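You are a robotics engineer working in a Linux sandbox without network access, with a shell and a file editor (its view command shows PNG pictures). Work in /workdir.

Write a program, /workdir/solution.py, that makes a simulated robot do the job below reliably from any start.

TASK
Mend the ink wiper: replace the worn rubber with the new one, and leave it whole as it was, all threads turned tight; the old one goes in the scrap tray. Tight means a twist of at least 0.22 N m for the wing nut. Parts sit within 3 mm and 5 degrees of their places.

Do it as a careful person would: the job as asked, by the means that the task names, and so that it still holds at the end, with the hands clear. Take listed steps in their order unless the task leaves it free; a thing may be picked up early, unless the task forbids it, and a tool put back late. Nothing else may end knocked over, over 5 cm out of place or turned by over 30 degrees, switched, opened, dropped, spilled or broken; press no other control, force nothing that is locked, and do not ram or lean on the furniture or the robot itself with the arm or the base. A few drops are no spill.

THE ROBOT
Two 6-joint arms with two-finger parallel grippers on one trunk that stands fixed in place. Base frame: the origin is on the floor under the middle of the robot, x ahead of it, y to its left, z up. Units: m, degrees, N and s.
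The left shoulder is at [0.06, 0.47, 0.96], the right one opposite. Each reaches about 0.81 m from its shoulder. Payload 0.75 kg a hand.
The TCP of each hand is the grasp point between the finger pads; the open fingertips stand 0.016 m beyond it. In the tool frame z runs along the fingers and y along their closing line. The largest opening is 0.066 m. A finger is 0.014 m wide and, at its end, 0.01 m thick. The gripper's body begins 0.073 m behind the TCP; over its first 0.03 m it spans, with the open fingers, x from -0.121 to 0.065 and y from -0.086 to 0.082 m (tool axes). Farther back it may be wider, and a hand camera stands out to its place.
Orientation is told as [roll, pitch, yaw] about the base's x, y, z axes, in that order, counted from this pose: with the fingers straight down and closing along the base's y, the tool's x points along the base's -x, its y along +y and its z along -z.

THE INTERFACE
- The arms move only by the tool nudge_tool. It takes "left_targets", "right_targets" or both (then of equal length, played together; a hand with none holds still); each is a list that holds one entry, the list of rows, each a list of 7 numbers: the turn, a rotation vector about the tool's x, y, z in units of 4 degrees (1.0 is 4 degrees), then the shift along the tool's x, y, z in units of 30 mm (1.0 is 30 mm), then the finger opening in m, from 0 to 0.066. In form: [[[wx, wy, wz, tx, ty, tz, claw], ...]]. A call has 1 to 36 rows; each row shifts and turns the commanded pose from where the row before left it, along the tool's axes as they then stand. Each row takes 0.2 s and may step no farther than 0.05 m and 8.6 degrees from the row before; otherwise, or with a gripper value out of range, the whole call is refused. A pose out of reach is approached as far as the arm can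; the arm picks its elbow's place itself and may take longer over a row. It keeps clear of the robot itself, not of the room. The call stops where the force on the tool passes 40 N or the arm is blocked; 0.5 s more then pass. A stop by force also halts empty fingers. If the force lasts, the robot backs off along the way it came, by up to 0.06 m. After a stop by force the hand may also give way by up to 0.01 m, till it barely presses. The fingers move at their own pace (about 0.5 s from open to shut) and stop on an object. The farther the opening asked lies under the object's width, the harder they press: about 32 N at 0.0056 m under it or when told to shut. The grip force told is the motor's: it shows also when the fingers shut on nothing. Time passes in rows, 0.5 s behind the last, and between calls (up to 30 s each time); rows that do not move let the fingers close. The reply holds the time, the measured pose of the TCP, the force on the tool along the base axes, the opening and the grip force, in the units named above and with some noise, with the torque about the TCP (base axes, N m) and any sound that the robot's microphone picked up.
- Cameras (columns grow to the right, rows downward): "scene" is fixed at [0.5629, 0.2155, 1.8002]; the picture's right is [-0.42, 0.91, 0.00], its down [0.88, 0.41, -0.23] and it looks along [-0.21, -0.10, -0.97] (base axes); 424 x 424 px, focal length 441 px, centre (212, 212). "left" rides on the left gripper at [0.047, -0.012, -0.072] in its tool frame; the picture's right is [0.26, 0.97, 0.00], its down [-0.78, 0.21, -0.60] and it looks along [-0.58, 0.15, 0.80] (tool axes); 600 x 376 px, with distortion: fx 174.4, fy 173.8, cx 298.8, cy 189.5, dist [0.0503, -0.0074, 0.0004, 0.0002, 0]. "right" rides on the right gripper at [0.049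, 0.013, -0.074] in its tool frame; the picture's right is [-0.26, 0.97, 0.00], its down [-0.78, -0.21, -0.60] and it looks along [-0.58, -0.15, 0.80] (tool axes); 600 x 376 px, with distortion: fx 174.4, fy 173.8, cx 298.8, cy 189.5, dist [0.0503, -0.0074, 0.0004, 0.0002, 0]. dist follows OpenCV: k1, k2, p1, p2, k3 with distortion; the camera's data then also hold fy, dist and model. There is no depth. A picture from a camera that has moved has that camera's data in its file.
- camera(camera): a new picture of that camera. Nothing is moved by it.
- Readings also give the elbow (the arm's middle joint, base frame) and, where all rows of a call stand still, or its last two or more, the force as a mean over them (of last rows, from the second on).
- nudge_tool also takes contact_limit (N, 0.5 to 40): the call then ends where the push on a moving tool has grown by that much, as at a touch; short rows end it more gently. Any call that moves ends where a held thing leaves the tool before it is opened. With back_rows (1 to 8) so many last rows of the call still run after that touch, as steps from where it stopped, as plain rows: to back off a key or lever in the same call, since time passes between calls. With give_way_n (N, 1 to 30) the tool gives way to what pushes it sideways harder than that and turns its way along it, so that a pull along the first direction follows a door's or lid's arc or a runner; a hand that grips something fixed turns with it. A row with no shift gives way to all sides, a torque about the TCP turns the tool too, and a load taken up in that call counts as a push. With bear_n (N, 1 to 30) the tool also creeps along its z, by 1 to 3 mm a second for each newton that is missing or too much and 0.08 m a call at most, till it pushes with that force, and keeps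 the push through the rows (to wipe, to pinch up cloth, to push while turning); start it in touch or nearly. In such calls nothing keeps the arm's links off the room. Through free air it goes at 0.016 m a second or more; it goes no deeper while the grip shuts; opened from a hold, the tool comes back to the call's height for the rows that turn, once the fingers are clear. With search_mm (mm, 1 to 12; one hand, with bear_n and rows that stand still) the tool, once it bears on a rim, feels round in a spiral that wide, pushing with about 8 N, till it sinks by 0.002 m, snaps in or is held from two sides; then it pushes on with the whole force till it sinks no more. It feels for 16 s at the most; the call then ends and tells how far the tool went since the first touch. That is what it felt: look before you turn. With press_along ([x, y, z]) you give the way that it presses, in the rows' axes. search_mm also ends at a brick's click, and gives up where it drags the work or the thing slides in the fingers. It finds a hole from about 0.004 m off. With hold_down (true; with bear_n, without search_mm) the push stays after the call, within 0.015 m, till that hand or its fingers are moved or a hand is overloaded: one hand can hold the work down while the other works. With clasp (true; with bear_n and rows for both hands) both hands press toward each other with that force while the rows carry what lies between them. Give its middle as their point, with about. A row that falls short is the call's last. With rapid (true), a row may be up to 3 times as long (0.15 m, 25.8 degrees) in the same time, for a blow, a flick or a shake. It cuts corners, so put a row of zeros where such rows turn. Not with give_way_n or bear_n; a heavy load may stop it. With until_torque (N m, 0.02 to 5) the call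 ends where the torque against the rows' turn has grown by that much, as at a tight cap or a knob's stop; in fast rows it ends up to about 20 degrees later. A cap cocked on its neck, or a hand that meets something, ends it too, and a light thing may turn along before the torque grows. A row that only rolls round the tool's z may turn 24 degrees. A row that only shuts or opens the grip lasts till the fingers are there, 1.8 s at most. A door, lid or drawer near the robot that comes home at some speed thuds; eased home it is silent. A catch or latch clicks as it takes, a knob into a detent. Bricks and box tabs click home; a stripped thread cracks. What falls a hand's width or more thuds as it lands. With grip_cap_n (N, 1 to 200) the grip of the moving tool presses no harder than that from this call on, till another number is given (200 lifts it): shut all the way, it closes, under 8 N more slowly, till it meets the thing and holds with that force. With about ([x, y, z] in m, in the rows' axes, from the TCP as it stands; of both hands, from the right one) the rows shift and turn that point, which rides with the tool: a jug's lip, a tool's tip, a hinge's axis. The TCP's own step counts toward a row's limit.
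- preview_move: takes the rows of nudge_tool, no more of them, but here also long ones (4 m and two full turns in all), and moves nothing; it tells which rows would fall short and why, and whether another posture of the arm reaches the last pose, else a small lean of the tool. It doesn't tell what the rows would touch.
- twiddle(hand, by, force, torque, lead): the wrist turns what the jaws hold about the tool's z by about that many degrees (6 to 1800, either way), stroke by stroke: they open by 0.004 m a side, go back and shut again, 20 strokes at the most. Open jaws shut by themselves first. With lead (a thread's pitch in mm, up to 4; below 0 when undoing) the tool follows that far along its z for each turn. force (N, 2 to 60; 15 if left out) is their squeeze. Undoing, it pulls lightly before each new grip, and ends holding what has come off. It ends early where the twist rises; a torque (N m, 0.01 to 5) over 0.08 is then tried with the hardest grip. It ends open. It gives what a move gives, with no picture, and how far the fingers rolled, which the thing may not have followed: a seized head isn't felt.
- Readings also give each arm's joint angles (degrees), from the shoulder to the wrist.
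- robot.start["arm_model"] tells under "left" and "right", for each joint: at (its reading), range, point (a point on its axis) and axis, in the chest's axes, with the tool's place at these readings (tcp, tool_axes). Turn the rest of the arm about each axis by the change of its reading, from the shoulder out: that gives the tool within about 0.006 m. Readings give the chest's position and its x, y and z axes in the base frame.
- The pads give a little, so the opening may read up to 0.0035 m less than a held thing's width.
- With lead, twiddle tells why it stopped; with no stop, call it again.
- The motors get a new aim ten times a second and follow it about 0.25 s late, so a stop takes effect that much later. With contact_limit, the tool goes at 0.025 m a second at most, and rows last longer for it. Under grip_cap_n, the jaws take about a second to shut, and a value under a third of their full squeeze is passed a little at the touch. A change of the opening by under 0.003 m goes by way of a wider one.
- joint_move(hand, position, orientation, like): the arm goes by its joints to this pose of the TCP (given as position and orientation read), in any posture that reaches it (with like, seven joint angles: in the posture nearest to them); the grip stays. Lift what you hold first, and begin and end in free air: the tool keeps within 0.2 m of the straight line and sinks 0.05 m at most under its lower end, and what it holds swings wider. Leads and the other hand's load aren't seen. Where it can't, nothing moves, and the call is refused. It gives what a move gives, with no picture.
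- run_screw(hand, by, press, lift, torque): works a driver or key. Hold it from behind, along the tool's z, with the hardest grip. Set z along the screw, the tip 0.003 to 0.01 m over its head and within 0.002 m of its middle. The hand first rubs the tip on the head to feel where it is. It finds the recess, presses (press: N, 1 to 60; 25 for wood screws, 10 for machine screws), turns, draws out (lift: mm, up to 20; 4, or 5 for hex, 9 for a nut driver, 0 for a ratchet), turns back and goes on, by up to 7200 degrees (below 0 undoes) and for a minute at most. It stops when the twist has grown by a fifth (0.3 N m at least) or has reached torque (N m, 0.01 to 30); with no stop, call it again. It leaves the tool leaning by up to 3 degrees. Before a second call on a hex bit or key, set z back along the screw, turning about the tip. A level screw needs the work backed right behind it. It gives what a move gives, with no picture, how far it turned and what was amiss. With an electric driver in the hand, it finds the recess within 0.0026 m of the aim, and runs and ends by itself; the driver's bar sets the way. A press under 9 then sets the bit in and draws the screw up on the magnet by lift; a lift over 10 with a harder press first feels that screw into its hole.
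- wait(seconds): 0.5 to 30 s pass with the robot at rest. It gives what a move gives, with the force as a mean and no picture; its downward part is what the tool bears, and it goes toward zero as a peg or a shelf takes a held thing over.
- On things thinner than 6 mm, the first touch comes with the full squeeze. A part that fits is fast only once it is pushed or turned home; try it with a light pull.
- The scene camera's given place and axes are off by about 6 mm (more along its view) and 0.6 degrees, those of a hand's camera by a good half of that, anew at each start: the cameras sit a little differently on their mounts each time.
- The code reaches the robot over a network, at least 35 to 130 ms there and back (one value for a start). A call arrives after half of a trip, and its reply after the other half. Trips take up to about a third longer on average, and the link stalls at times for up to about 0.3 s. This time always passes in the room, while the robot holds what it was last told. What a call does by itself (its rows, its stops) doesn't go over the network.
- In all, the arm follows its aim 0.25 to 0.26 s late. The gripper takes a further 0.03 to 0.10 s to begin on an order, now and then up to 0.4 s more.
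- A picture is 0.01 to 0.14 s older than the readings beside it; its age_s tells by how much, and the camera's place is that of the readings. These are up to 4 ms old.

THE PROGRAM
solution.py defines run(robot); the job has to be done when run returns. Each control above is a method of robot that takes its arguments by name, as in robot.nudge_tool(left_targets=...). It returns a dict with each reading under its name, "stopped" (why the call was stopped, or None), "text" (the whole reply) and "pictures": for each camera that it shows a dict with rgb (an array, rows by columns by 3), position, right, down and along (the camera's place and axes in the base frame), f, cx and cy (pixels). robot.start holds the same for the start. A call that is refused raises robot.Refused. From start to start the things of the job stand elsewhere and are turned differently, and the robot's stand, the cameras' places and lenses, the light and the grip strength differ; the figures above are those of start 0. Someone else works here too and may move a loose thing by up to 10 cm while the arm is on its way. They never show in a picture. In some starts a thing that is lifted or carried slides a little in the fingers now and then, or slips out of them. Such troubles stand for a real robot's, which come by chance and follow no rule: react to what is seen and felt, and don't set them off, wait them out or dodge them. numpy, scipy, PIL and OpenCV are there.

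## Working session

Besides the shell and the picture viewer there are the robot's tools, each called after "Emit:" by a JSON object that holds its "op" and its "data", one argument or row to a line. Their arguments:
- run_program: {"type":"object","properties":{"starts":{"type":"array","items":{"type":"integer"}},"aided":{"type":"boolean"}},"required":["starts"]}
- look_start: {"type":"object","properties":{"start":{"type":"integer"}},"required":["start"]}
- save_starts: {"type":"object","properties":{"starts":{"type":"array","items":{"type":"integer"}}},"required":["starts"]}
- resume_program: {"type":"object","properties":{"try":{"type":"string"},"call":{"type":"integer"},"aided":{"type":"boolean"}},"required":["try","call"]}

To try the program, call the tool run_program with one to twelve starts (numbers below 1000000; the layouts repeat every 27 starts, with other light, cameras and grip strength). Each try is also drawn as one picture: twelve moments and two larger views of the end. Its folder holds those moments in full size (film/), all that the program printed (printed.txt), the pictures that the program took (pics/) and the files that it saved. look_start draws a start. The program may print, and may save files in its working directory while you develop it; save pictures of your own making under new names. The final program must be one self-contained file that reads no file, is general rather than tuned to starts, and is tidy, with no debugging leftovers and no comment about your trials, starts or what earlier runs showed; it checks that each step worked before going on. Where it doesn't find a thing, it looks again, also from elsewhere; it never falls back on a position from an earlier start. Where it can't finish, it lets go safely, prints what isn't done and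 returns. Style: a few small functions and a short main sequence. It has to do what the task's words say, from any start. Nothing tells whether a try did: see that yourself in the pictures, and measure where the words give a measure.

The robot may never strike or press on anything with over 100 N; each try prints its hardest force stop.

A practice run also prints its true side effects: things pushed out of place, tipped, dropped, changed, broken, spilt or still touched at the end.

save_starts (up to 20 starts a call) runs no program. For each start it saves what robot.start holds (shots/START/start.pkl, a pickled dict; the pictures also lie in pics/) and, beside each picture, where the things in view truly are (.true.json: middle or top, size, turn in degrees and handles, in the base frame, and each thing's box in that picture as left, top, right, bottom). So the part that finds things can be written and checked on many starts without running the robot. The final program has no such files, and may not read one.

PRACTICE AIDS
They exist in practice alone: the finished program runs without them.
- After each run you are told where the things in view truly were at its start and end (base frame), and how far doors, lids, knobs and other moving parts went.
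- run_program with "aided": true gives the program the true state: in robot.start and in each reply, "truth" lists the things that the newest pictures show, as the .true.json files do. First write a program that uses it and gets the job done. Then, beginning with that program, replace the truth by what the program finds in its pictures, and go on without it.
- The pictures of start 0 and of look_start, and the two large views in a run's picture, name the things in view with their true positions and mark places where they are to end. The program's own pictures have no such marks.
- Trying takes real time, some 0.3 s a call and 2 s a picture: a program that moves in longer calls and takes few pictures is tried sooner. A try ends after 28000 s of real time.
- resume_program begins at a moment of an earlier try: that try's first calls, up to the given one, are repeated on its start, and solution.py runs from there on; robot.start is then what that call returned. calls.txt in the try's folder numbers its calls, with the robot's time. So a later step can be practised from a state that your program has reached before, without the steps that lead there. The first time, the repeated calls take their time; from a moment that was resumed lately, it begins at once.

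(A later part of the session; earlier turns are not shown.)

Emit:
{"op": "run_program", "data": {
  "starts": [1024,1025,1026,1027,1028,1029,1030,1031,1032,1033,1034,1035]
}}

```text
start 1024: the program ran to its end; ended at 1935 s after 1651 calls; force stops 0; side effects: none; picture: runs/047_start1024/film.png
truly, at the start (base frame, m): wiper handle middle [0.543, 0.116, 0.767], turned -71.0 degrees; new rubber middle [0.394, 0.346, 0.771], turned 139.0 degrees; clamp bar middle [0.521, 0.109, 0.772], turned -71.0 degrees; wing nut middle [0.503, 0.161, 0.785], turned -71.0 degrees; wing nut middle [0.539, 0.057, 0.785], turned -71.0 degrees; worn rubber middle [0.51, 0.105, 0.764], turned -71.0 degrees; tray top [0.465, -0.125, 0.754], turned -94.0 degrees; spares board middle [0.433, 0.402, 0.759], turned -97.0 degrees; scrap tray middle [0.465, -0.125, 0.765], turned -94.0 degrees
truly, at the end (base frame, m): wiper handle middle [0.541, 0.114, 0.767], turned -71.0 degrees; new rubber middle [0.508, 0.102, 0.764], turned -71.0 degrees; clamp bar middle [0.519, 0.106, 0.772], turned -71.0 degrees; wing nut middle [0.501, 0.158, 0.785], turned 110.0 degrees; wing nut middle [0.537, 0.054, 0.785], turned 171.0 degrees; worn rubber middle [0.462, -0.124, 0.758], turned 177.0 degrees; tray top [0.465, -0.125, 0.754], turned -94.0 degrees; cardboard sheet middle [0.425, -0.44, 0.752], turned -90.0 degrees; spares board middle [0.433, 0.402, 0.759], turned -97.0 degrees; masking tape wad middle [0.482, -0.415, 0.758], turned -115.0 degrees; masking tape wad middle [0.544, -0.479, 0.759], turned -138.0 degrees; ink bottle middle [0.604, -0.453, 0.822], turned -162.0 degrees; bottle cap middle [0.672, -0.495, 0.89], turned -162.0 degrees; rubber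 band middle [0.509, -0.281, 0.751], turned -90.0 degrees
The wiper is mended.

start 1025: the program ran to its end; ended at 1434 s after 1274 calls; force stops 0; side effects: none; picture: runs/047_start1025/film.png
truly, at the start (base frame, m): wiper handle middle [0.505, -0.136, 0.767], turned -120.0 degrees; new rubber middle [0.402, 0.089, 0.772], turned -105.0 degrees; clamp bar middle [0.485, -0.125, 0.772], turned -120.0 degrees; wing nut middle [0.512, -0.077, 0.785], turned -120.0 degrees; wing nut middle [0.457, -0.172, 0.785], turned -120.0 degrees; worn rubber middle [0.475, -0.119, 0.764], turned -120.0 degrees; tray top [0.429, -0.32, 0.754], turned -97.0 degrees; spares board middle [0.37, 0.161, 0.759], turned -85.0 degrees; jar lid middle [0.564, -0.526, 0.813], turned -90.0 degrees; scrap tray middle [0.429, -0.32, 0.765], turned -97.0 degrees; rubber band middle [0.458, -0.481, 0.751], turned -90.0 degrees; cord offcut middle [0.511, -0.482, 0.752]; pigment jar middle [0.564, -0.526, 0.784], turned -90.0 degrees; rubber band middle [0.489, -0.55, 0.755], turned -90.0 degrees; rubber band middle [0.48, -0.555, 0.754], turned -90.0 degrees; rubber band middle [0.482, -0.551, 0.752], turned -90.0 degrees
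truly, at the end (base frame, m): wiper handle middle [0.498, -0.137, 0.767], turned -123.0 degrees; new rubber middle [0.469, -0.117, 0.764], turned -123.0 degrees; clamp bar middle [0.479, -0.124, 0.772], turned -123.0 degrees; wing nut middle [0.508, -0.078, 0.785], turned 66.0 degrees; wing nut middle [0.448, -0.17, 0.785], turned 54.0 degrees; worn rubber middle [0.428, -0.319, 0.758], turned 173.0 degrees; tray top [0.429, -0.32, 0.754], turned -97.0 degrees; cardboard sheet middle [0.375, -0.64, 0.752], turned -90.0 degrees; masking tape wad middle [0.432, -0.615, 0.758], turned -115.0 degrees; rubber band middle [0.458, -0.481, 0.751], turned -90.0 degrees; rubber band middle [0.48, -0.555, 0.754], turned -90.0 degrees; bottle cap middle [0.554, -0.653, 0.89], turned -162.0 degrees; rubber band middle [0.482, -0.551, 0.752], turned -90.0 degrees; rubber band middle [0.489, -0.55, 0.755], turned -90.0 degrees; rubber band middle [0.488, -0.549, 0.751], turned -90.0 degrees; cardboard disc middle [0.483, -0.61, 0.751], turned -90.0 degrees
The wiper is mended.

start 1026: the program ran to its end; ended at 1694 s after 1473 calls; force stops 0; side effects: none; picture: runs/047_start1026/film.png
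truly, at the start (base frame, m): wiper handle middle [0.492, 0.048, 0.767], turned -92.0 degrees; new rubber middle [0.415, 0.43, 0.771], turned -156.0 degrees; clamp bar middle [0.469, 0.049, 0.772], turned -92.0 degrees; wing nut middle [0.471, 0.104, 0.785], turned -92.0 degrees; wing nut middle [0.467, -0.006, 0.785], turned -92.0 degrees; worn rubber middle [0.458, 0.05, 0.764], turned -92.0 degrees; tray top [0.466, -0.15, 0.754], turned -83.0 degrees; spares board middle [0.417, 0.368, 0.759], turned -93.0 degrees; scrap tray middle [0.466, -0.15, 0.765], turned -83.0 degrees; foam offcut middle [0.685, 0.344, 0.752]; flowered cloth middle [0.693, 0.411, 0.753]
truly, at the end (base frame, m): wiper handle middle [0.492, 0.051, 0.767], turned -90.0 degrees; new rubber middle [0.457, 0.051, 0.764], turned -90.0 degrees; clamp bar middle [0.469, 0.051, 0.772], turned -90.0 degrees; wing nut middle [0.468, 0.105, 0.785], turned 109.0 degrees; wing nut middle [0.469, -0.005, 0.785], turned 83.0 degrees; worn rubber middle [0.463, -0.151, 0.758], turned -173.0 degrees; tray top [0.466, -0.15, 0.754], turned -83.0 degrees; cardboard sheet middle [0.425, -0.49, 0.752], turned -90.0 degrees; spares board middle [0.417, 0.368, 0.759], turned -93.0 degrees; bottle cap middle [0.604, -0.503, 0.89], turned -162.0 degrees; masking tape wad middle [0.544, -0.529, 0.759], turned -138.0 degrees; ink bottle middle [0.604, -0.503, 0.822], turned -162.0 degrees; rubber band middle [0.508, -0.331, 0.751], turned -90.0 degrees; cloth scrap middle [0.576, 0.508, 0.751]; bottle cap middle [0.672, -0.545, 0.89], turned -162.0 degrees; jar lid middle [0.614, -0.376, 0.813], turned -90.0 degrees
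The wiper is mended.

start 1027: the program ran to its end; ended at 1746 s after 1556 calls; force stops 0; side effects: none; picture: runs/047_start1027/film.png
truly, at the start (base frame, m): wiper handle middle [0.432, 0.018, 0.767], turned -35.0 degrees; new rubber middle [0.289, 0.233, 0.769], turned -122.0 degrees; clamp bar middle [0.418, -0.002, 0.772], turned -35.0 degrees; wing nut middle [0.373, 0.03, 0.785], turned -35.0 degrees; wing nut middle [0.463, -0.033, 0.785], turned -35.0 degrees; worn rubber middle [0.412, -0.011, 0.764], turned -35.0 degrees; tray top [0.351, -0.257, 0.754], turned -104.0 degrees; spares board middle [0.333, 0.253, 0.759], turned -103.0 degrees; scrap tray middle [0.351, -0.257, 0.765], turned -104.0 degrees; foam offcut middle [0.585, 0.244, 0.752]; flowered cloth middle [0.593, 0.312, 0.753]; cloth scrap middle [0.476, 0.408, 0.751]; rubber band middle [0.408, -0.431, 0.751], turned -90.0 degrees; plastic sleeve middle [0.748, -0.024, 0.84]; plastic sleeve middle [0.749, -0.024, 0.84]; sleeve block middle [0.75, -0.025, 0.837], turned -88.0 degrees
truly, at the end (base frame, m): wiper handle middle [0.436, 0.019, 0.767], turned -37.0 degrees; new rubber middle [0.415, -0.009, 0.764], turned -37.0 degrees; clamp bar middle [0.421, 0.001, 0.772], turned -37.0 degrees; wing nut middle [0.378, 0.033, 0.785], turned 149.0 degrees; wing nut middle [0.466, -0.033, 0.785], turned -99.0 degrees; worn rubber middle [0.353, -0.261, 0.758], turned -15.0 degrees; tray top [0.351, -0.257, 0.754], turned -104.0 degrees; bottle cap middle [0.504, -0.603, 0.89], turned -162.0 degrees; cardboard sheet middle [0.325, -0.59, 0.752], turned -90.0 degrees; masking tape wad middle [0.382, -0.565, 0.758], turned -115.0 degrees; rubber band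 middle [0.43, -0.505, 0.754], turned -90.0 degrees; rubber band middle [0.432, -0.501, 0.752], turned -90.0 degrees; rubber band middle [0.408, -0.431, 0.751], turned -90.0 degrees; rubber band middle [0.439, -0.5, 0.755], turned -90.0 degrees; rubber band middle [0.438, -0.499, 0.751], turned -90.0 degrees; cardboard disc middle [0.433, -0.56, 0.751], turned -90.0 degrees
The wiper is mended.

start 1028: the program ran to its end; ended at 1923 s after 1122 calls; force stops 0; side effects: sq worn on the floor; picture: runs/047_start1028/film.png
truly, at the start (base frame, m): wiper handle middle [0.485, 0.014, 0.767], turned -114.0 degrees; new rubber middle [0.527, 0.165, 0.761], turned 179.0 degrees; clamp bar middle [0.463, 0.024, 0.772], turned -114.0 degrees; wing nut middle [0.486, 0.074, 0.785], turned -114.0 degrees; wing nut middle [0.441, -0.026, 0.785], turned -114.0 degrees; worn rubber middle [0.453, 0.029, 0.764], turned -114.0 degrees; tray top [0.481, -0.182, 0.754], turned -81.0 degrees; spares board middle [0.432, 0.28, 0.759], turned -89.0 degrees; scrap tray middle [0.481, -0.182, 0.765], turned -81.0 degrees
truly, at the end (base frame, m): wiper handle middle [0.384, -0.022, 0.767], turned -104.0 degrees; new rubber middle [0.585, 0.162, 0.754], turned -63.0 degrees; clamp bar middle [0.507, -0.302, 0.754], turned 178.0 degrees; wing nut middle [0.38, 0.272, 0.767], turned -2.0 degrees; wing nut middle [0.368, -0.3, 0.759], turned -1.0 degrees; tray top [0.481, -0.182, 0.754], turned -81.0 degrees; cardboard sheet middle [0.425, -0.54, 0.752], turned -90.0 degrees; masking tape wad middle [0.482, -0.515, 0.758], turned -115.0 degrees; bottle cap middle [0.604, -0.553, 0.89], turned -162.0 degrees; cardboard disc middle [0.533, -0.51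, 0.751], turned -90.0 degrees; rubber band middle [0.536, -0.563, 0.752], turned -90.0 degrees; masking tape wad middle [0.544, -0.579, 0.759], turned -138.0 degrees; rubber band middle [0.508, -0.381, 0.751], turned -90.0 degrees; ink bottle middle [0.604, -0.553, 0.822], turned -162.0 degrees; spares board middle [0.431, 0.28, 0.759], turned -89.0 degrees; cardboard disc middle [0.572, -0.485, 0.751], turned -90.0 degrees
Beginning again: the fingers did not close on the new rubber
Beginning again: the right arm was stopped: stopped in row 3 (right hand): the held thing left the tool; the commanded pose is now the measured one
Beginning again: the fingers met something over the worn rubber
Beginning again: the worn rubber is not where it was
Beginning again: the worn rubber was not found
Beginning again: the worn rubber is not where it was
Beginning again: the worn rubber was not found
Beginning again: the worn rubber was not found
Beginning again: there is no way to move the worn rubber
Beginning again: the worn rubber was not found
Beginning again: the worn rubber was not found
Beginning again: the worn rubber is not where it was
Beginning again: there is no way to move the worn rubber
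Beginning again: the worn rubber was not found
Beginning again: the worn rubber was not found
Stopped: the work on the worn rubber keeps failing. Not done: remove worn rubber, fit new rubber, fit clamp bar, fasten wing nut, fasten wing nut, throw_out worn rubber, put_back wiper

start 1029: the program ran to its end; ended at 1769 s after 1620 calls; force stops 0; side effects: none; picture: runs/047_start1029/film.png
truly, at the start (base frame, m): wiper handle middle [0.406, 0.033, 0.767], turned -75.0 degrees; new rubber middle [0.418, 0.33, 0.772], turned -117.0 degrees; clamp bar middle [0.383, 0.027, 0.772], turned -75.0 degrees; wing nut middle [0.369, 0.08, 0.785], turned -75.0 degrees; wing nut middle [0.397, -0.026, 0.785], turned -75.0 degrees; worn rubber middle [0.372, 0.024, 0.764], turned -75.0 degrees; tray top [0.43, -0.169, 0.754], turned -77.0 degrees; scrap tray middle [0.43, -0.169, 0.765], turned -77.0 degrees; spares board middle [0.405, 0.333, 0.759], turned -85.0 degrees; rubber band middle [0.459, -0.331, 0.751], turned -90.0 degrees; cord offcut middle [0.511, -0.332, 0.752]; foam offcut middle [0.635, 0.344, 0.752]; flowered cloth middle [0.643, 0.412, 0.753]; cloth scrap middle [0.526, 0.508, 0.751]; rubber band middle [0.489, -0.4, 0.755], turned -90.0 degrees; rubber band middle [0.482, -0.401, 0.752], turned -90.0 degrees
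truly, at the end (base frame, m): wiper handle middle [0.408, 0.038, 0.767], turned -74.0 degrees; new rubber middle [0.374, 0.028, 0.764], turned -74.0 degrees; clamp bar middle [0.386, 0.032, 0.772], turned -75.0 degrees; wing nut middle [0.37, 0.085, 0.785], turned 121.0 degrees; wing nut middle [0.4, -0.021, 0.785], turned 83.0 degrees; worn rubber middle [0.427, -0.168, 0.758], turned -167.0 degrees; tray top [0.43, -0.169, 0.754], turned -77.0 degrees; cardboard sheet middle [0.375, -0.49, 0.752], turned -90.0 degrees; masking tape wad middle [0.432, -0.465, 0.758], turned -115.0 degrees; bottle cap middle [0.554, -0.503, 0.89], turned -162.0 degrees; rubber band middle [0.486, -0.513, 0.752], turned -90.0 degrees; masking tape wad middle [0.494, -0.529, 0.759], turned -138.0 degrees; spares board middle [0.405, 0.333, 0.759], turned -85.0 degrees; ink bottle middle [0.554, -0.503, 0.822], turned -162.0 degrees; rubber band middle [0.48, -0.405, 0.754], turned -90.0 degrees; rubber band middle [0.482, -0.401, 0.752], turned -90.0 degrees
Beginning again: the left arm was stopped: stopped in row 1 (left hand): the held thing left the tool; the commanded pose is now the measured one
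Beginning again: the left arm was stopped: stopped in row 19 (left hand): the held thing left the tool; the commanded pose is now the measured one
The wiper is mended.

start 1030: the program ran to its end; ended at 1848 s after 1545 calls; force stops 0; side effects: none; picture: runs/047_start1030/film.png
truly, at the start (base frame, m): wiper handle middle [0.408, 0.033, 0.767], turned -75.0 degrees; new rubber middle [0.469, 0.241, 0.772], turned -48.0 degrees; clamp bar middle [0.385, 0.027, 0.772], turned -75.0 degrees; wing nut middle [0.371, 0.08, 0.785], turned -75.0 degrees; wing nut middle [0.4, -0.026, 0.785], turned -75.0 degrees; worn rubber middle [0.374, 0.024, 0.764], turned -75.0 degrees; tray top [0.443, -0.182, 0.754], turned -82.0 degrees; scrap tray middle [0.443, -0.182, 0.765], turned -82.0 degrees; spares board middle [0.455, 0.326, 0.759], turned -104.0 degrees
truly, at the end (base frame, m): wiper handle middle [0.406, 0.037, 0.767], turned -74.0 degrees; new rubber middle [0.372, 0.027, 0.764], turned -74.0 degrees; clamp bar middle [0.383, 0.03, 0.772], turned -74.0 degrees; wing nut middle [0.368, 0.083, 0.785], turned 113.0 degrees; wing nut middle [0.399, -0.023, 0.785], turned -80.0 degrees; worn rubber middle [0.44, -0.183, 0.758], turned -173.0 degrees; tray top [0.443, -0.182, 0.754], turned -82.0 degrees; cardboard sheet middle [0.425, -0.49, 0.752], turned -90.0 degrees; masking tape wad middle [0.482, -0.465, 0.758], turned -115.0 degrees; bottle cap middle [0.604, -0.503, 0.89], turned -162.0 degrees; spares board middle [0.455, 0.326, 0.759], turned -104.0 degrees; rubber band middle [0.536, -0.513, 0.752], turned -90.0 degrees; masking tape wad middle [0.544, -0.529, 0.759], turned -138.0 degrees; cardboard disc middle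 [0.533, -0.46, 0.751], turned -90.0 degrees; rubber band middle [0.53, -0.405, 0.754], turned -90.0 degrees; rubber band middle [0.532, -0.401, 0.752], turned -90.0 degrees
Beginning again: the right arm was stopped: stopped in row 1 (right hand): the held thing left the tool; the commanded pose is now the measured one
The wiper is mended.

start 1031: the program ran to its end; ended at 1855 s after 1543 calls; force stops 0; side effects: none; picture: runs/047_start1031/film.png
truly, at the start (base frame, m): wiper handle middle [0.568, 0.133, 0.767], turned -88.0 degrees; new rubber middle [0.444, 0.166, 0.754], turned 103.0 degrees; clamp bar middle [0.545, 0.132, 0.772], turned -88.0 degrees; wing nut middle [0.543, 0.187, 0.785], turned -88.0 degrees; wing nut middle [0.547, 0.077, 0.785], turned -88.0 degrees; worn rubber middle [0.533, 0.132, 0.764], turned -88.0 degrees; tray top [0.515, -0.12, 0.754], turned -95.0 degrees; scrap tray middle [0.515, -0.12, 0.765], turned -95.0 degrees; spares board middle [0.487, 0.402, 0.759], turned -93.0 degrees; rubber band middle [0.559, -0.281, 0.751], turned -90.0 degrees; cord offcut middle [0.611, -0.282, 0.752]
truly, at the end (base frame, m): wiper handle middle [0.564, 0.131, 0.767], turned -85.0 degrees; new rubber middle [0.53, 0.128, 0.764], turned -85.0 degrees; clamp bar middle [0.541, 0.129, 0.772], turned -85.0 degrees; wing nut middle [0.536, 0.184, 0.785], turned 91.0 degrees; wing nut middle [0.545, 0.074, 0.785], turned 138.0 degrees; worn rubber middle [0.521, -0.117, 0.758], turned -5.0 degrees; tray top [0.515, -0.12, 0.754], turned -95.0 degrees; cardboard sheet middle [0.475, -0.44, 0.752], turned -90.0 degrees; spares board middle [0.486, 0.404, 0.759], turned -92.0 degrees; masking tape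 wad middle [0.594, -0.479, 0.759], turned -138.0 degrees; rubber band middle [0.58, -0.355, 0.754], turned -90.0 degrees; rubber band middle [0.582, -0.351, 0.752], turned -90.0 degrees; ink bottle middle [0.654, -0.453, 0.822], turned -162.0 degrees
Beginning again: the wiper is not where it was
The wiper is mended.

start 1032: the program ran to its end; ended at 1893 s after 1671 calls; force stops 0; side effects: none; picture: runs/047_start1032/film.png
truly, at the start (base frame, m): wiper handle middle [0.454, 0.028, 0.767], turned -86.0 degrees; new rubber middle [0.458, 0.262, 0.762], turned 143.0 degrees; clamp bar middle [0.431, 0.027, 0.772], turned -86.0 degrees; wing nut middle [0.427, 0.082, 0.785], turned -86.0 degrees; wing nut middle [0.434, -0.028, 0.785], turned -86.0 degrees; worn rubber middle [0.419, 0.026, 0.764], turned -86.0 degrees; tray top [0.41, -0.228, 0.754], turned -113.0 degrees; scrap tray middle [0.41, -0.228, 0.765], turned -113.0 degrees; rubber band middle [0.458, -0.381, 0.751], turned -90.0 degrees; cord offcut middle [0.511, -0.382, 0.752]; jar lid middle [0.564, -0.426, 0.813], turned -90.0 degrees; pigment jar middle [0.564, -0.426, 0.784], turned -90.0 degrees; rubber band middle [0.489, -0.45, 0.755], turned -90.0 degrees; rubber band middle [0.488, -0.449, 0.751], turned -90.0 degrees; rubber band middle [0.482, -0.451, 0.752], turned -90.0 degrees; rubber band middle [0.48, -0.455, 0.754], turned -90.0 degrees
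truly, at the end (base frame, m): wiper handle middle [0.452, 0.032, 0.767], turned -83.0 degrees; new rubber middle [0.418, 0.028, 0.764], turned -83.0 degrees; clamp bar middle [0.429, 0.03, 0.772], turned -82.0 degrees; wing nut middle [0.422, 0.084, 0.785], turned -55.0 degrees; wing nut middle [0.436, -0.025, 0.785], turned -90.0 degrees; worn rubber middle [0.408, -0.228, 0.758], turned -23.0 degrees; tray top [0.41, -0.228, 0.754], turned -113.0 degrees; cardboard sheet middle [0.375, -0.54, 0.752], turned -90.0 degrees; masking tape wad middle [0.432, -0.515, 0.758], turned -115.0 degrees; bottle cap middle [0.554, -0.553, 0.89], turned -162.0 degrees; cardboard disc middle [0.483, -0.51, 0.751], turned -90.0 degrees; rubber band middle [0.48, -0.455, 0.754], turned -90.0 degrees; rubber band middle [0.486, -0.563, 0.752], turned -90.0 degrees; rubber band middle [0.482, -0.451, 0.752], turned -90.0 degrees; masking tape wad middle [0.494, -0.579, 0.759], turned -138.0 degrees; rubber band middle [0.489, -0.45, 0.755], turned -90.0 degrees
Beginning again: a wing nut does not run down its thread
The wiper is mended.

start 1033: the program ran to its end; ended at 1780 s after 1476 calls; force stops 0; side effects: none; picture: runs/047_start1033/film.png
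truly, at the start (base frame, m): wiper handle middle [0.503, 0.075, 0.767], turned -103.0 degrees; new rubber middle [0.51, 0.34, 0.77], turned 22.0 degrees; clamp bar middle [0.48, 0.08, 0.772], turned -103.0 degrees; wing nut middle [0.492, 0.134, 0.785], turned -103.0 degrees; wing nut middle [0.467, 0.027, 0.785], turned -103.0 degrees; worn rubber middle [0.468, 0.083, 0.764], turned -103.0 degrees; tray top [0.59, -0.094, 0.754], turned -89.0 degrees; scrap tray middle [0.59, -0.094, 0.765], turned -89.0 degrees; rubber band middle [0.609, -0.281, 0.751], turned -90.0 degrees
truly, at the end (base frame, m): wiper handle middle [0.503, 0.076, 0.767], turned -101.0 degrees; new rubber middle [0.469, 0.082, 0.764], turned -102.0 degrees; clamp bar middle [0.48, 0.081, 0.772], turned -102.0 degrees; wing nut middle [0.491, 0.134, 0.785], turned 85.0 degrees; wing nut middle [0.469, 0.026, 0.785], turned 135.0 degrees; worn rubber middle [0.589, -0.092, 0.758], turned -172.0 degrees; tray top [0.59, -0.094, 0.754], turned -89.0 degrees; cardboard sheet middle [0.525, -0.44, 0.752], turned -90.0 degrees; spares board middle [0.549, 0.382, 0.759], turned -107.0 degrees
The wiper is mended.

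start 1034: the program ran to its end; ended at 2438 s after 2341 calls; force stops 0; side effects: none; picture: runs/047_start1034/film.png
truly, at the start (base frame, m): wiper handle middle [0.434, -0.041, 0.767], turned -48.0 degrees; new rubber middle [0.369, 0.295, 0.772], turned 89.0 degrees; clamp bar middle [0.417, -0.057, 0.772], turned -48.0 degrees; wing nut middle [0.38, -0.016, 0.785], turned -48.0 degrees; wing nut middle [0.454, -0.098, 0.785], turned -48.0 degrees; worn rubber middle [0.408, -0.065, 0.764], turned -48.0 degrees; tray top [0.338, -0.272, 0.754], turned -93.0 degrees; scrap tray middle [0.338, -0.272, 0.765], turned -93.0 degrees; spares board middle [0.342, 0.217, 0.759], turned -85.0 degrees; rubber band middle [0.408, -0.431, 0.751], turned -90.0 degrees; cord offcut middle [0.461, -0.432, 0.752]; jar lid middle [0.514, -0.476, 0.813], turned -90.0 degrees; pigment jar middle [0.514, -0.476, 0.784], turned -90.0 degrees; rubber band middle [0.439, -0.5, 0.755], turned -90.0 degrees; rubber band middle [0.438, -0.499, 0.751], turned -90.0 degrees
truly, at the end (base frame, m): wiper handle middle [0.435, -0.04, 0.767], turned -47.0 degrees; new rubber middle [0.408, -0.064, 0.764], turned -47.0 degrees; clamp bar middle [0.417, -0.055, 0.772], turned -47.0 degrees; wing nut middle [0.38, -0.016, 0.785], turned 111.0 degrees; wing nut middle [0.455, -0.096, 0.785], turned 101.0 degrees; worn rubber middle [0.34, -0.276, 0.758], turned -4.0 degrees; tray top [0.338, -0.272, 0.754], turned -93.0 degrees; cardboard sheet middle [0.325, -0.59, 0.752], turned -90.0 degrees; bottle cap middle [0.504, -0.603, 0.89], turned -162.0 degrees; masking tape wad middle [0.382, -0.565, 0.758], turned -115.0 degrees; rubber band middle [0.43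, -0.505, 0.754], turned -90.0 degrees; rubber band middle [0.408, -0.431, 0.751], turned -90.0 degrees; rubber band middle [0.432, -0.501, 0.752], turned -90.0 degrees; rubber band middle [0.439, -0.5, 0.755], turned -90.0 degrees; rubber band middle [0.438, -0.499, 0.751], turned -90.0 degrees; cardboard disc middle [0.433, -0.56, 0.751], turned -90.0 degrees
Beginning again: the new rubber does not go over the studs
Beginning again: the wiper is not where it was
Beginning again: the new rubber does not go over the studs
Beginning again: the new rubber does not go over the studs
Beginning again: the wiper is not where it was
Beginning again: the new rubber does not go over the studs
Beginning again: the wiper does not sit in the fingers as it should
Beginning again: the left arm was stopped: stopped in row 1 (left hand): the held thing left the tool; the commanded pose is now the measured one
The wiper is mended.

start 1035: the program ran to its end; ended at 2061 s after 1821 calls; force stops 0; side effects: none; picture: runs/047_start1035/film.png
truly, at the start (base frame, m): wiper handle middle [0.522, 0.055, 0.767], turned -130.0 degrees; new rubber middle [0.591, 0.28, 0.768], turned 166.0 degrees; clamp bar middle [0.503, 0.07, 0.772], turned -130.0 degrees; wing nut middle [0.539, 0.113, 0.785], turned -130.0 degrees; wing nut middle [0.468, 0.028, 0.785], turned -130.0 degrees; worn rubber middle [0.495, 0.077, 0.764], turned -130.0 degrees; tray top [0.578, -0.169, 0.754], turned -104.0 degrees; spares board middle [0.551, 0.331, 0.759], turned -87.0 degrees; scrap tray middle [0.578, -0.169, 0.765], turned -104.0 degrees
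truly, at the end (base frame, m): wiper handle middle [0.519, 0.062, 0.767], turned -115.0 degrees; new rubber middle [0.487, 0.078, 0.764], turned -115.0 degrees; clamp bar middle [0.497, 0.072, 0.772], turned -115.0 degrees; wing nut middle [0.521, 0.122, 0.785], turned 62.0 degrees; wing nut middle [0.474, 0.023, 0.785], turned 55.0 degrees; worn rubber middle [0.577, -0.172, 0.758], turned 165.0 degrees; tray top [0.578, -0.169, 0.754], turned -104.0 degrees; cardboard sheet middle [0.525, -0.49, 0.752], turned -90.0 degrees; masking tape wad middle [0.582, -0.465, 0.758], turned -115.0 degrees
Beginning again: the wiper is not where it was
Beginning again: the wiper is not where it was
Beginning again: there is no way to move the new rubber
Beginning again: there is no way to move the new rubber
Beginning again: there is no way to move the new rubber
Beginning again: there is no way to move the new rubber
Beginning again: the fingers did not close on the new rubber
The wiper is mended.
```

View /workdir/runs/047_start1028/film.png

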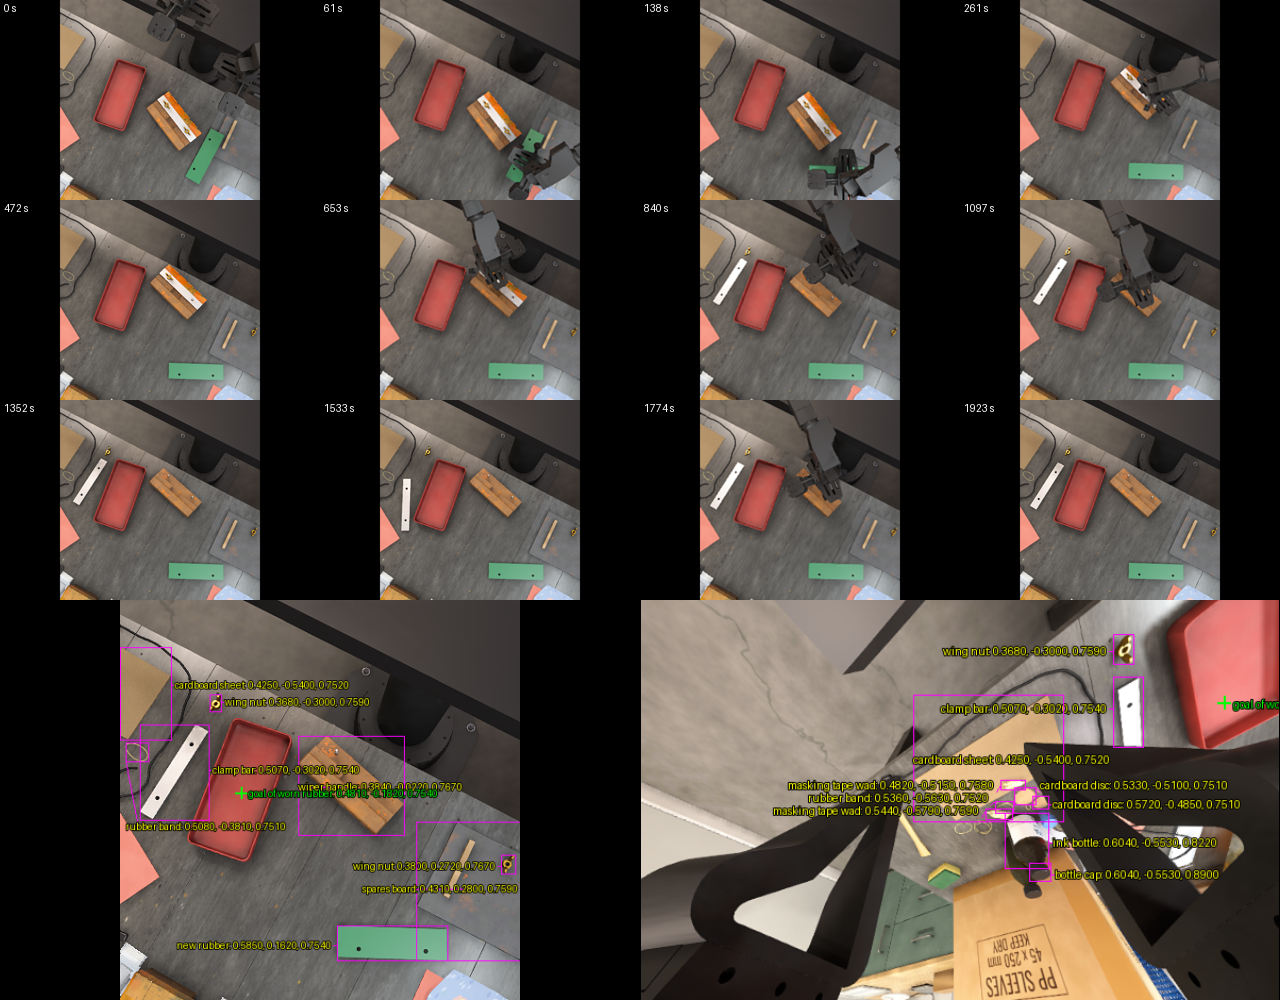

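```bash
cd /workdir/runs/047_start1028; ls; ls pics | grep -c png; ls pics | grep png | tr '\n' ' ' | cut -c1-4000; head -n 5 calls.txt; cat /workdir/dev/mont.py
```

```text
calls.txt
film
film.png
pics
printed.txt
solution.py
192
000_left.png 000_right.png 000_scene.png 007_scene.png 011_left.png 013_left.png 015_left.png 016_left.png 023_right.png 025_right.png 027_right.png 028_right.png 032_scene.png 033_scene.png 035_left.png 038_left.png 040_left.png 1001_right.png 1003_right.png 1005_right.png 100_scene.png 1012_scene.png 1014_right.png 1016_right.png 1018_right.png 1020_right.png 1027_scene.png 1029_right.png 102_left.png 1031_right.png 1033_right.png 1035_right.png 1037_right.png 1040_right.png 1055_scene.png 1057_right.png 1059_right.png 105_left.png 1061_right.png 1063_right.png 1065_right.png 1067_right.png 1069_right.png 1071_right.png 1073_right.png 107_left.png 1080_scene.png 1082_right.png 1085_right.png 1087_right.png 1107_right.png 1126_right.png 1128_right.png 1130_right.png 1132_right.png 1135_right.png 1137_right.png 1139_right.png 1141_right.png 1143_right.png 1150_scene.png 1152_right.png 1154_right.png 1156_right.png 1158_right.png 1160_right.png 1163_right.png 1166_right.png 1168_right.png 1170_right.png 126_left.png 143_left.png 147_scene.png 149_left.png 152_left.png 154_left.png 179_left.png 202_left.png 204_left.png 206_left.png 209_left.png 239_left.png 267_left.png 312_left.png 346_left.png 360_left.png 368_left.png 396_left.png 403_left.png 413_left.png 417_left.png 418_left.png 436_left.png 440_scene.png 442_right.png 444_right.png 446_right.png 448_right.png 467_right.png 493_right.png 520_right.png 550_right.png 560_right.png 571_right.png 578_right.png 592_right.png 597_right.png 598_right.png 615_right.png 618_scene.png 620_right.png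 622_right.png 624_right.png 650_right.png 670_right.png 673_scene.png 675_right.png 677_right.png 679_right.png 681_right.png 710_right.png 721_scene.png 723_right.png 725_right.png 739_right.png 741_right.png 744_right.png 746_right.png 749_right.png 797_scene.png 799_right.png 801_right.png 803_right.png 805_right.png 807_right.png 809_right.png 812_right.png 814_right.png 816_right.png 818_right.png 820_right.png 828_scene.png 830_right.png 832_right.png 834_right.png 836_right.png 843_scene.png 845_right.png 847_right.png 849_right.png 851_right.png 853_right.png 855_right.png 857_right.png 860_right.png 862_right.png 864_right.png 866_right.png 868_right.png 876_scene.png 878_right.png 880_right.png 882_right.png 884_right.png 886_right.png 889_right.png 892_right.png 894_right.png 897_right.png 904_scene.png 906_right.png 908_right.png 910_right.png 912_right.png 919_scene.png 921_right.png 923_right.png 925_right.png 927_right.png 929_right.png 931_right.png 939_scene.png 941_right.png 943_right.png 945_right.png 966_right.png 986_right.png 989_right.png 991_right.png 993_right.png 995_right.png 998_right.png 
1 4.5 s nudge_tool
2 5.4 s joint_move
3 10.1 s nudge_tool
4 10.9 s joint_move
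5 11.0 s camera
import sys,cv2,numpy as np
# mont.py out cols scale files...
out,cols,sc=sys.argv[1],int(sys.argv[2]),float(sys.argv[3])
ims=[]
for f in sys.argv[4:]:
    im=cv2.imread(f); im=cv2.resize(im,None,fx=sc,fy=sc,interpolation=cv2.INTER_CUBIC if sc>1 else cv2.INTER_AREA)
    cv2.putText(im,f.split('/')[-1][:-4],(5,16),0,0.55,(0,255,255),1); ims.append(im)
H=max(i.shape[0] for i in ims);W=max(i.shape[1] for i in ims)
ims=[cv2.copyMakeBorder(i,0,H-i.shape[0],0,W-i.shape[1],0) for i in ims]
while len(ims)%cols: ims.append(ims[0]*0)
cv2.imwrite(out,np.vstack([np.hstack(ims[i:i+cols]) for i in range(0,len(ims),cols)]))
```

```bash
cd /workdir/dev; cat p4_bench.py
```

```text
# ---------------------------------------------------------------- grips

Grip = namedtuple('Grip', 'pose width cost')  # the pose is the tool's, in the frame of what it holds
WINGS, AROUND = .0335, .046  # across a nut's wing tips, and the opening that passes round them
SLACK = .012  # how much wider than a thing the fingers open round it


def strip_grip(box, along, lean, flip, cant, rise, steepest):
    """A grip across a strip: so far toward the camera's side, leaning that way, and canted sideways."""
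    height = .0008 + rise + .005 * abs(np.sin(np.radians(lean))) - extent(box, cant)[1] / 2
    pose = shift(*np.add(*box[:2]) / 2) @ turn('xz', (cant, flip)) @ shift(-along, 0, height) @ turn('y', -lean)
    cost = 20 * abs(along - .01) + abs(lean) / 25 + 3.5 * abs(cant) / steepest + 550 * rise
    return Grip(pose @ DOWN @ shift(-.003, 0, -TIP), extent(box, 0)[0], cost)


def strip_grips(box, places=(.01, -.005, .025, -.02, .04, -.035, .055, -.05), steepest=35):
    """The grips on a strip, the two plain ones first; each with its canted forms."""
    forms = list(product(sorted(range(-steepest, steepest + 1, 7), key=abs), (0, .003)))
    return [[strip_grip(box, *basic, *form, steepest) for form in forms]
            for basic in product(places, (0, 10, 20, 28, -12), (0, 180))]


NUT_GRIPS = [[Grip(shift(z=.015) @ turn('z', flip) @ turn('y', -lean) @ shift(z=.007) @ DOWN, WINGS, lean / 25)]
             for lean in (0, 14, 28) for flip in (90, -90)]
HANDLE_GRIPS = sum(strip_grips(HANDLE[3]._replace(low=(-.09, .031, BED + .001)), (.01, -.005), 14), [])
CLAMPED_GRIPS = sum(strip_grips(placed(BAR, z=BED + THICK)[0], (.01, -.005), 14), [])
PUSH = -.018, .05  # from how far behind a strip's upper edge to how far past it the shut fingers push
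PUSH_GRIPS = [Grip(shift(along, 0, -depth) @ turn('z', a) @ DOWN @ shift(z=-TIP), -SLACK, 20 * abs(along) + .02 / depth)
              for along, depth, a in product((0, .025, -.025), (.012, .009, .006, .004), range(0, 360, 90))]


def hand_points(opening):
    """Points on the underside of the hand, in the tool frame."""
    rows = (((-2, 8), (0, 2), 16), ((-6, 10), (0, 6), 7), ((-12, 13), (0, 14), -11),
            ((0, 11), (22, 34, 46), -13), ((18, -20), (16, 46), -24))
    finger = [(x, y, z) for xs, ys, z in rows for x in xs for y in ys]
    return np.vstack([*both_fingers(finger, opening), list(product((-.121, .065), (-.086, .086), [-.073]))])


# ---------------------------------------------------------------- the bench: what lies where, and where there is room

MAP, MAP_HALF, MAP_GRAIN = shift(.5, 0, BENCH), (.32, .6), .002
WHOLE_BENCH = .24, .5
NEAR, FAR, FARTHEST = (.025, 12), (.14, 180), (.28, 180)  # how far and by how many degrees a thing is sought


def footprint(boxes, margin=0):
    """Points all over the ground that a body covers."""
    low, high = np.min([b.low for b in boxes], 0) - margin, np.max([b.high for b in boxes], 0) + margin
    return np.array(list(product(*(np.linspace(a, b, int((b - a) / .01) + 2) for a, b in zip(low[:2], high[:2])), [0])))


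def spread(poses, points):
    """The same points in each of many poses."""
    return points @ np.swapaxes(poses[..., :3, :3], -1, -2) + poses[..., None, :3, 3]


def cells(points):
    return np.round((points[..., :2] - MAP[:2, 3] + MAP_HALF) / MAP_GRAIN).astype(np.int32)


def under(image, points):
    """What a map holds under these points."""
    column, row = np.moveaxis(np.clip(cells(points), 0, np.subtract(image.shape[::-1], 1)), -1, 0)
    return image[row, column]


def relief(bodies, margin):
    """A map of the heights of these bodies, each widened by a margin."""
    image = np.full([int(2 * h / MAP_GRAIN + 1.5) for h in MAP_HALF[::-1]], BENCH)
    tops = [apply(pose, list(product((x0 - margin, x1 + margin), (y0 - margin, y1 + margin), [z1])))
            for boxes, pose in bodies for (x0, y0, _), (x1, y1, z1), *_ in boxes]
    for top in sorted(tops, key=lambda corners: corners[:, 2].max()):
        cv2.fillConvexPoly(image, cv2.convexHull(cells(top)), top[:, 2].max())
    return image


def pale_patches(rgb, known):
    """Where a map shows bright ground with a sharp border, which glare has not."""
    smooth, square = cv2.medianBlur(np.clip(rgb, 0, 255).astype(np.uint8), 5), np.ones((3, 3))
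    even = (cv2.dilate(smooth, square) < 1.1 * cv2.erode(smooth, square) + 4).all(-1) & known
    count, labels = cv2.connectedComponents(np.uint8(even), connectivity=4)
    level = rgb.mean(-1)
    bright = median(level, labels, range(count)) > 1.5 * np.median(level[known])
    return cv2.morphologyEx(np.uint8(even & bright[labels]), cv2.MORPH_CLOSE, np.ones((9, 9))) > 0


class Part:
    """A thing on the bench; one with a seat belongs there on the handle."""

    def __init__(self, name, boxes, weight=0, seat=None, mounted=False):
        self.name, self.boxes, self.weight, self.seat, self.mounted = name, boxes, weight, seat, mounted
        self.grips = [] if seat is None else NUT_GRIPS if boxes is NUT else strip_grips(boxes[0])
        self.leeway = FAIR if seat is None else UNSURE
        # The share at which a fit will do, and that at which it leaves no doubt.
        self.fair, self.plain = (.5, .7) if seat is None else (.35, .62) if boxes is NUT else (.5, .88)
        self.pose, self.lost = None, not mounted and boxes is not BOARD


class Bench:
    """All that is known of the things on the bench."""

    def __init__(self):
        self.wiper = Part('wiper', HANDLE, 4)
        self.worn = Part('worn rubber', WORN, .8, shift(z=BED), True)
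        self.new = Part('new rubber', NEW, .8, shift(z=BED))
        self.bar = Part('clamp bar', BAR, 1, shift(z=BED + THICK), True)
        self.nuts = [Part('wing nut', NUT, 0, shift(x, 0, SEATED), True) for x in (-STUD, STUD)]
        self.tray, self.board = Part('scrap tray', TRAY), Part('spares board', BOARD)
        self.parts = [self.wiper, self.tray, self.new, self.board, self.worn, self.bar, *self.nuts]
        self.clutter, self.edge = None, None

    @property
    def loose(self):
        parts = [self.new, self.bar, *self.nuts] + ([] if self.scrapped() else [self.worn])
        return [part for part in parts if not part.mounted]

    def shape(self, part, *but):
        """A thing's boxes; the wiper's are those of the handle with all that is on it."""
        on_it = [p for p in self.parts if p.mounted and part is self.wiper and p not in but]
        return part.boxes + [box for p in on_it for box in placed(p.boxes, *p.seat[:3, 3])]

    def place(self, part):
        return self.wiper.pose @ part.seat if part.mounted else part.pose

    def bodies(self, *but):
        return [(self.shape(p, *but), p.pose) for p in self.parts if not (p.pose is None or p.mounted or p in but)]

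    def seek(self, view, part, reach, swing, grain=.002, height=None):
        """Where a thing shows best in a picture, near its last known pose if it has one; and how well."""
        plane = shift(.45, 0, BENCH + .012 * (part is self.new))
        if part.pose is not None:
            plane = flat(part.pose, height or part.pose[2, 3])
        swing = swing if part is self.wiper else min(swing, 92)
        pose, match = search(view, self.shape(part), plane, reach, swing, grain)
        return right_way_round(view, pose) if part.boxes is NEW else pose, match

    def update(self, view, parts):
        """Bring these things' poses up to date from a wide picture; return those that it does not show."""
        missing = []
        for part in parts:
            still = 0 if part.pose is None else self.seek(view, part, .016, 4)[1]
            if still < .6:
                pose, match = self.seek(view, part, WHOLE_BENCH if part.pose is None else .2, 180, .004)
                if match > max(still + .2, .35):
                    part.pose, part.lost = pose, False
                    part.pose = self.seek(view, part, .008, 4)[0]
                elif still < .3:
                    missing.append(part)
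        return missing

    def find_board(self, view):
        """The board shows only by its ridges, which may be hidden; it is likeliest to lie under the new rubber."""
        found = []
        for plane, reach, likely in ((shift(*self.new.pose[:2, 3], BENCH), .13, .15), (MAP, WHOLE_BENCH, 0)):
            pose, match = search(view, BOARD, search(view, BOARD, plane, reach, 92, .004)[0], .008, 4)
            found.append((match + likely, pose))
        return max(found, key=lambda pair: pair[0])[1]

    def refit(self, view, part, pose, others, leeway):
        """Refine a guess at a thing's pose; a fit that would lie inside other things counts for nothing."""
        if part.boxes is NUT:
            return fit_nut(view, pose, .004, 20, others)
        fit = fit_edges(view, self.shape(part), pose, others, leeway)
        base = apply(fit.pose, footprint(part.boxes))
        sunk = part.seat is not None and np.mean(under(relief(others, 0), base) > base[:, 2] + .011) > .35
        return Fit(pose, 0, 0) if sunk else fit

    def fits(self, view, part, others, leeway, reach, swing, height):
        """The ways in which a thing may lie at one height and within one range of where it was."""
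        if part.boxes is NUT and height > BENCH + .015:  # elsewhere on the wiper, stains would pass for a nut
            seat = flat(self.wiper.pose @ part.seat, height + .005)
            return [fit_nut(view, seat, .01, 90, others)] if gap(seat, flat(part.pose, height)) < .04 else []
        if part.boxes is NUT:
            return [fit_nut(view, flat(part.pose, height), reach, 90, others)]
        found = self.seek(view, part, reach, swing, min(reach / 70 + .0016, .004), height)[0]
        guesses = [part.pose, found]
        if part.seat is not None:
            if (level := self.refit(view, part, found, others, LYING)).share > .9:
                return [level]
            guesses += [found @ turn('x', 16), found @ turn('x', -16)]
            guesses += leaning(view, part.boxes, found) if height == BENCH + .018 else []
        return [self.refit(view, part, guess, others, leeway) for guess in guesses]

    def locate(self, view, part, others, leeway, ranges=(NEAR,)):
        """The best fit of a thing in a near picture; it is sought in ever wider ranges till one leaves no doubt."""
        best, least = Fit(part.pose, 0, 0), 20 if leeway is SURE else 40
        heights = [BENCH] if part.seat is None else [part.pose[2, 3], BENCH, BENCH + .008, BENCH + .018, BENCH + .027]
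        for (reach, swing), height in product(ranges, heights):
            fits = self.fits(view, part, others, leeway, reach, swing, height)
            best = max([best, *(fit for fit in fits if fit.count > least)], key=lambda fit: fit.share * fit.count)
            if best.share > part.plain:
                break
        if best.share < part.fair and leeway is FAIR:  # the hand may lean more than was thought
            again = self.locate(view, part, others, UNSURE)
            return again if again.share > part.plain else best
        return best

    def relate(self, view, part):
        """Find the wiper or the tray afresh if a loose part lies by it, and see whether that part is on its seat."""
        for base in (self.wiper, self.tray):
            if gap(base.pose, part.pose) < .11:
                seen, share, _ = self.locate(view, base, self.bodies(base), FAIR)
                if share > base.fair:
                    base.pose = flat(seen, BENCH)
                    part.pose = base.pose @ inv(seen) @ part.pose
        seat = self.wiper.pose @ part.seat
        if part.boxes is not NUT:
            part.mounted = near(part.pose, seat, .003, 5)
        elif gap(flat(part.pose, 0), flat(seat, 0)) < .007:
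            part.mounted, part.seat = True, flat(part.seat, FREE)

    def chart(self, view):
        """Mark what is neither bare bench nor a known thing; the things as first found tell how near its edge is."""
        if self.board.pose is None:
            self.board.pose = self.find_board(view)
            self.edge = min(apply(p.pose, footprint(p.boxes))[:, 0].min() for p in (self.wiper, self.tray, self.board))
        rgb, known = plan(view, MAP, MAP_HALF, MAP_GRAIN)
        level = rgb.mean(-1)
        tint = rgb / (level[..., None] + 30)
        odd = np.ptp(tint - np.median(tint[known], 0), axis=-1) > .2
        odd |= level < .6 * cv2.medianBlur(np.clip(level, 0, 255).astype(np.uint8), 41)
        odd |= pale_patches(rgb, known)
        self.clutter = (cv2.blur(1. * odd, (5, 5)) > .35) & (relief(self.bodies(), .02) == BENCH)
        self.clutter |= ~known & (relief([(BOARD, self.board.pose)], 0) == BENCH)

    def apart(self, part, margin):
        """Whether a part lies off the wiper by this margin."""
        ground = relief([(self.shape(self.wiper, part), self.wiper.pose)], margin)
        return not part.mounted and under(ground, apply(part.pose, footprint(part.boxes))).max() == BENCH

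    def scrapped(self):
        """Whether the worn rubber lies within the tray's walls."""
        points = apply(inv(self.tray.pose) @ self.place(self.worn), footprint(WORN))
        return (np.abs(points) < (.117, .057, .02)).all()

    def rests(self, part, poses, margin):
        """Those of these poses at which a part lies level and clear on the bench or the board, set down there."""
        ground = relief(self.bodies(part), 0)
        ground[self.clutter | (relief(self.bodies(part, self.board), 0) > BENCH)] = np.nan
        base = spread(poses, footprint(part.boxes))[..., 0]
        poses = poses[(base.min(1) > self.edge - .01) & (base.mean(1) > self.edge + max(2 * margin, .008))]
        heights = under(ground, spread(poses, footprint(self.shape(part), margin)))
        poses[:, 2, 3] = heights[:, 0]
        return poses[(np.ptp(heights, axis=1) == 0) & (heights[:, 0] < BENCH + .01)]

    def spots(self, part, margin):
        """Free poses for a part all over the bench."""
        places = np.array([shift(x, y) for x in np.arange(self.edge, .68, .015) for y in np.arange(-.45, .55, .015)])
        middle = shift(*-footprint(part.boxes).mean(0))
        turns = range(0, 180, 45) if part.boxes is NUT else range(0, 360, 15)
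        return np.vstack([self.rests(part, places @ turn('z', a) @ middle, margin) for a in turns])

    def hindrances(self, part, margin):
        """The heights that the hand must keep over while it holds a part, with this margin round the other things."""
        nuts = [(NUT, self.wiper.pose @ nut.seat) for nut in self.nuts if margin > .005 and part is not self.wiper]
        return relief(self.bodies(part) + nuts, margin) - (.004 if margin < .01 else .001)

    def at_wiper(self, part):
        """The same for work on the wiper itself, whose shape is known closely."""
        wiper = relief([(self.shape(self.wiper, part), self.wiper.pose)], .001)
        return np.maximum(relief(self.bodies(part, self.wiper), .005) - .004, np.where(wiper > BENCH, wiper - .001, 0))
```

```bash
cd /workdir/runs/047_start1028/pics; python /workdir/dev/mont.py /workdir/dev/m0.png 3 0.8 679_right.png 681_right.png 710_right.png 721_scene.png 723_right.png 725_right.png 739_right.png 741_right.png 744_right.png 746_right.png 749_right.png 797_scene.png; awk '$1>=700 && $1<=800' ../calls.txt | awk '{printf "%s:%s:%s ", $1,$2,substr($4,1,3)}'
```

```text
700:856.6:nud 701:857.4:nud 702:858.2:nud 703:859.1:nud 704:859.9:nud 705:860.7:nud 706:861.6:nud 707:862.4:nud 708:863.3:nud 709:864.2:nud 710:865.0:nud 711:865.9:nud 712:866.7:nud 713:867.5:nud 714:868.4:nud 715:869.3:nud 716:870.2:nud 717:871.0:nud 718:871.8:nud 719:872.7:nud 720:873.5:nud 721:874.4:nud 722:875.2:nud 723:876.0:nud 724:876.9:nud 725:877.7:nud 726:878.5:nud 727:879.4:nud 728:880.2:nud 729:881.0:nud 730:881.9:nud 731:882.7:nud 732:883.5:nud 733:884.3:nud 734:885.2:nud 735:886.0:nud 736:886.8:nud 737:887.7:nud 738:888.5:nud 739:889.4:nud 740:890.2:nud 741:891.6:nud 742:893.3:nud 743:897.1:nud 744:898.0:joi 745:898.1:cam 746:902.1:nud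 747:902.2:cam 748:904.8:nud 749:904.9:cam 750:912.6:nud 751:912.7:cam 752:923.4:nud 753:923.5:cam 754:934.4:nud 755:934.5:cam 756:939.0:nud 757:939.1:cam 758:946.6:nud 759:946.8:cam 760:954.1:nud 761:954.2:cam 762:962.4:nud 763:962.6:cam 764:972.7:nud 765:972.9:cam 766:984.2:nud 767:984.4:cam 768:987.0:nud 769:987.9:nud 770:988.7:nud 771:989.5:nud 772:991.0:nud 773:994.8:nud 774:995.7:joi 775:995.8:cam 776:1000.2:nud 777:1000.3:cam 778:1002.9:nud 779:1003.1:cam 780:1010.5:nud 781:1010.6:cam 782:1020.5:nud 783:1020.6:cam 784:1025.8:nud 785:1026.7:nud 786:1027.5:nud 787:1028.4:nud 788:1033.5:nud 789:1034.3:joi 790:1034.5:cam 791:1038.7:nud 792:1038.9:cam 793:1041.4:nud 794:1041.6:cam 795:1049.6:nud 796:1049.7:cam 797:1061.5:nud 798:1061.6:cam 799:1074.6:nud 800:1074.8:cam 
```

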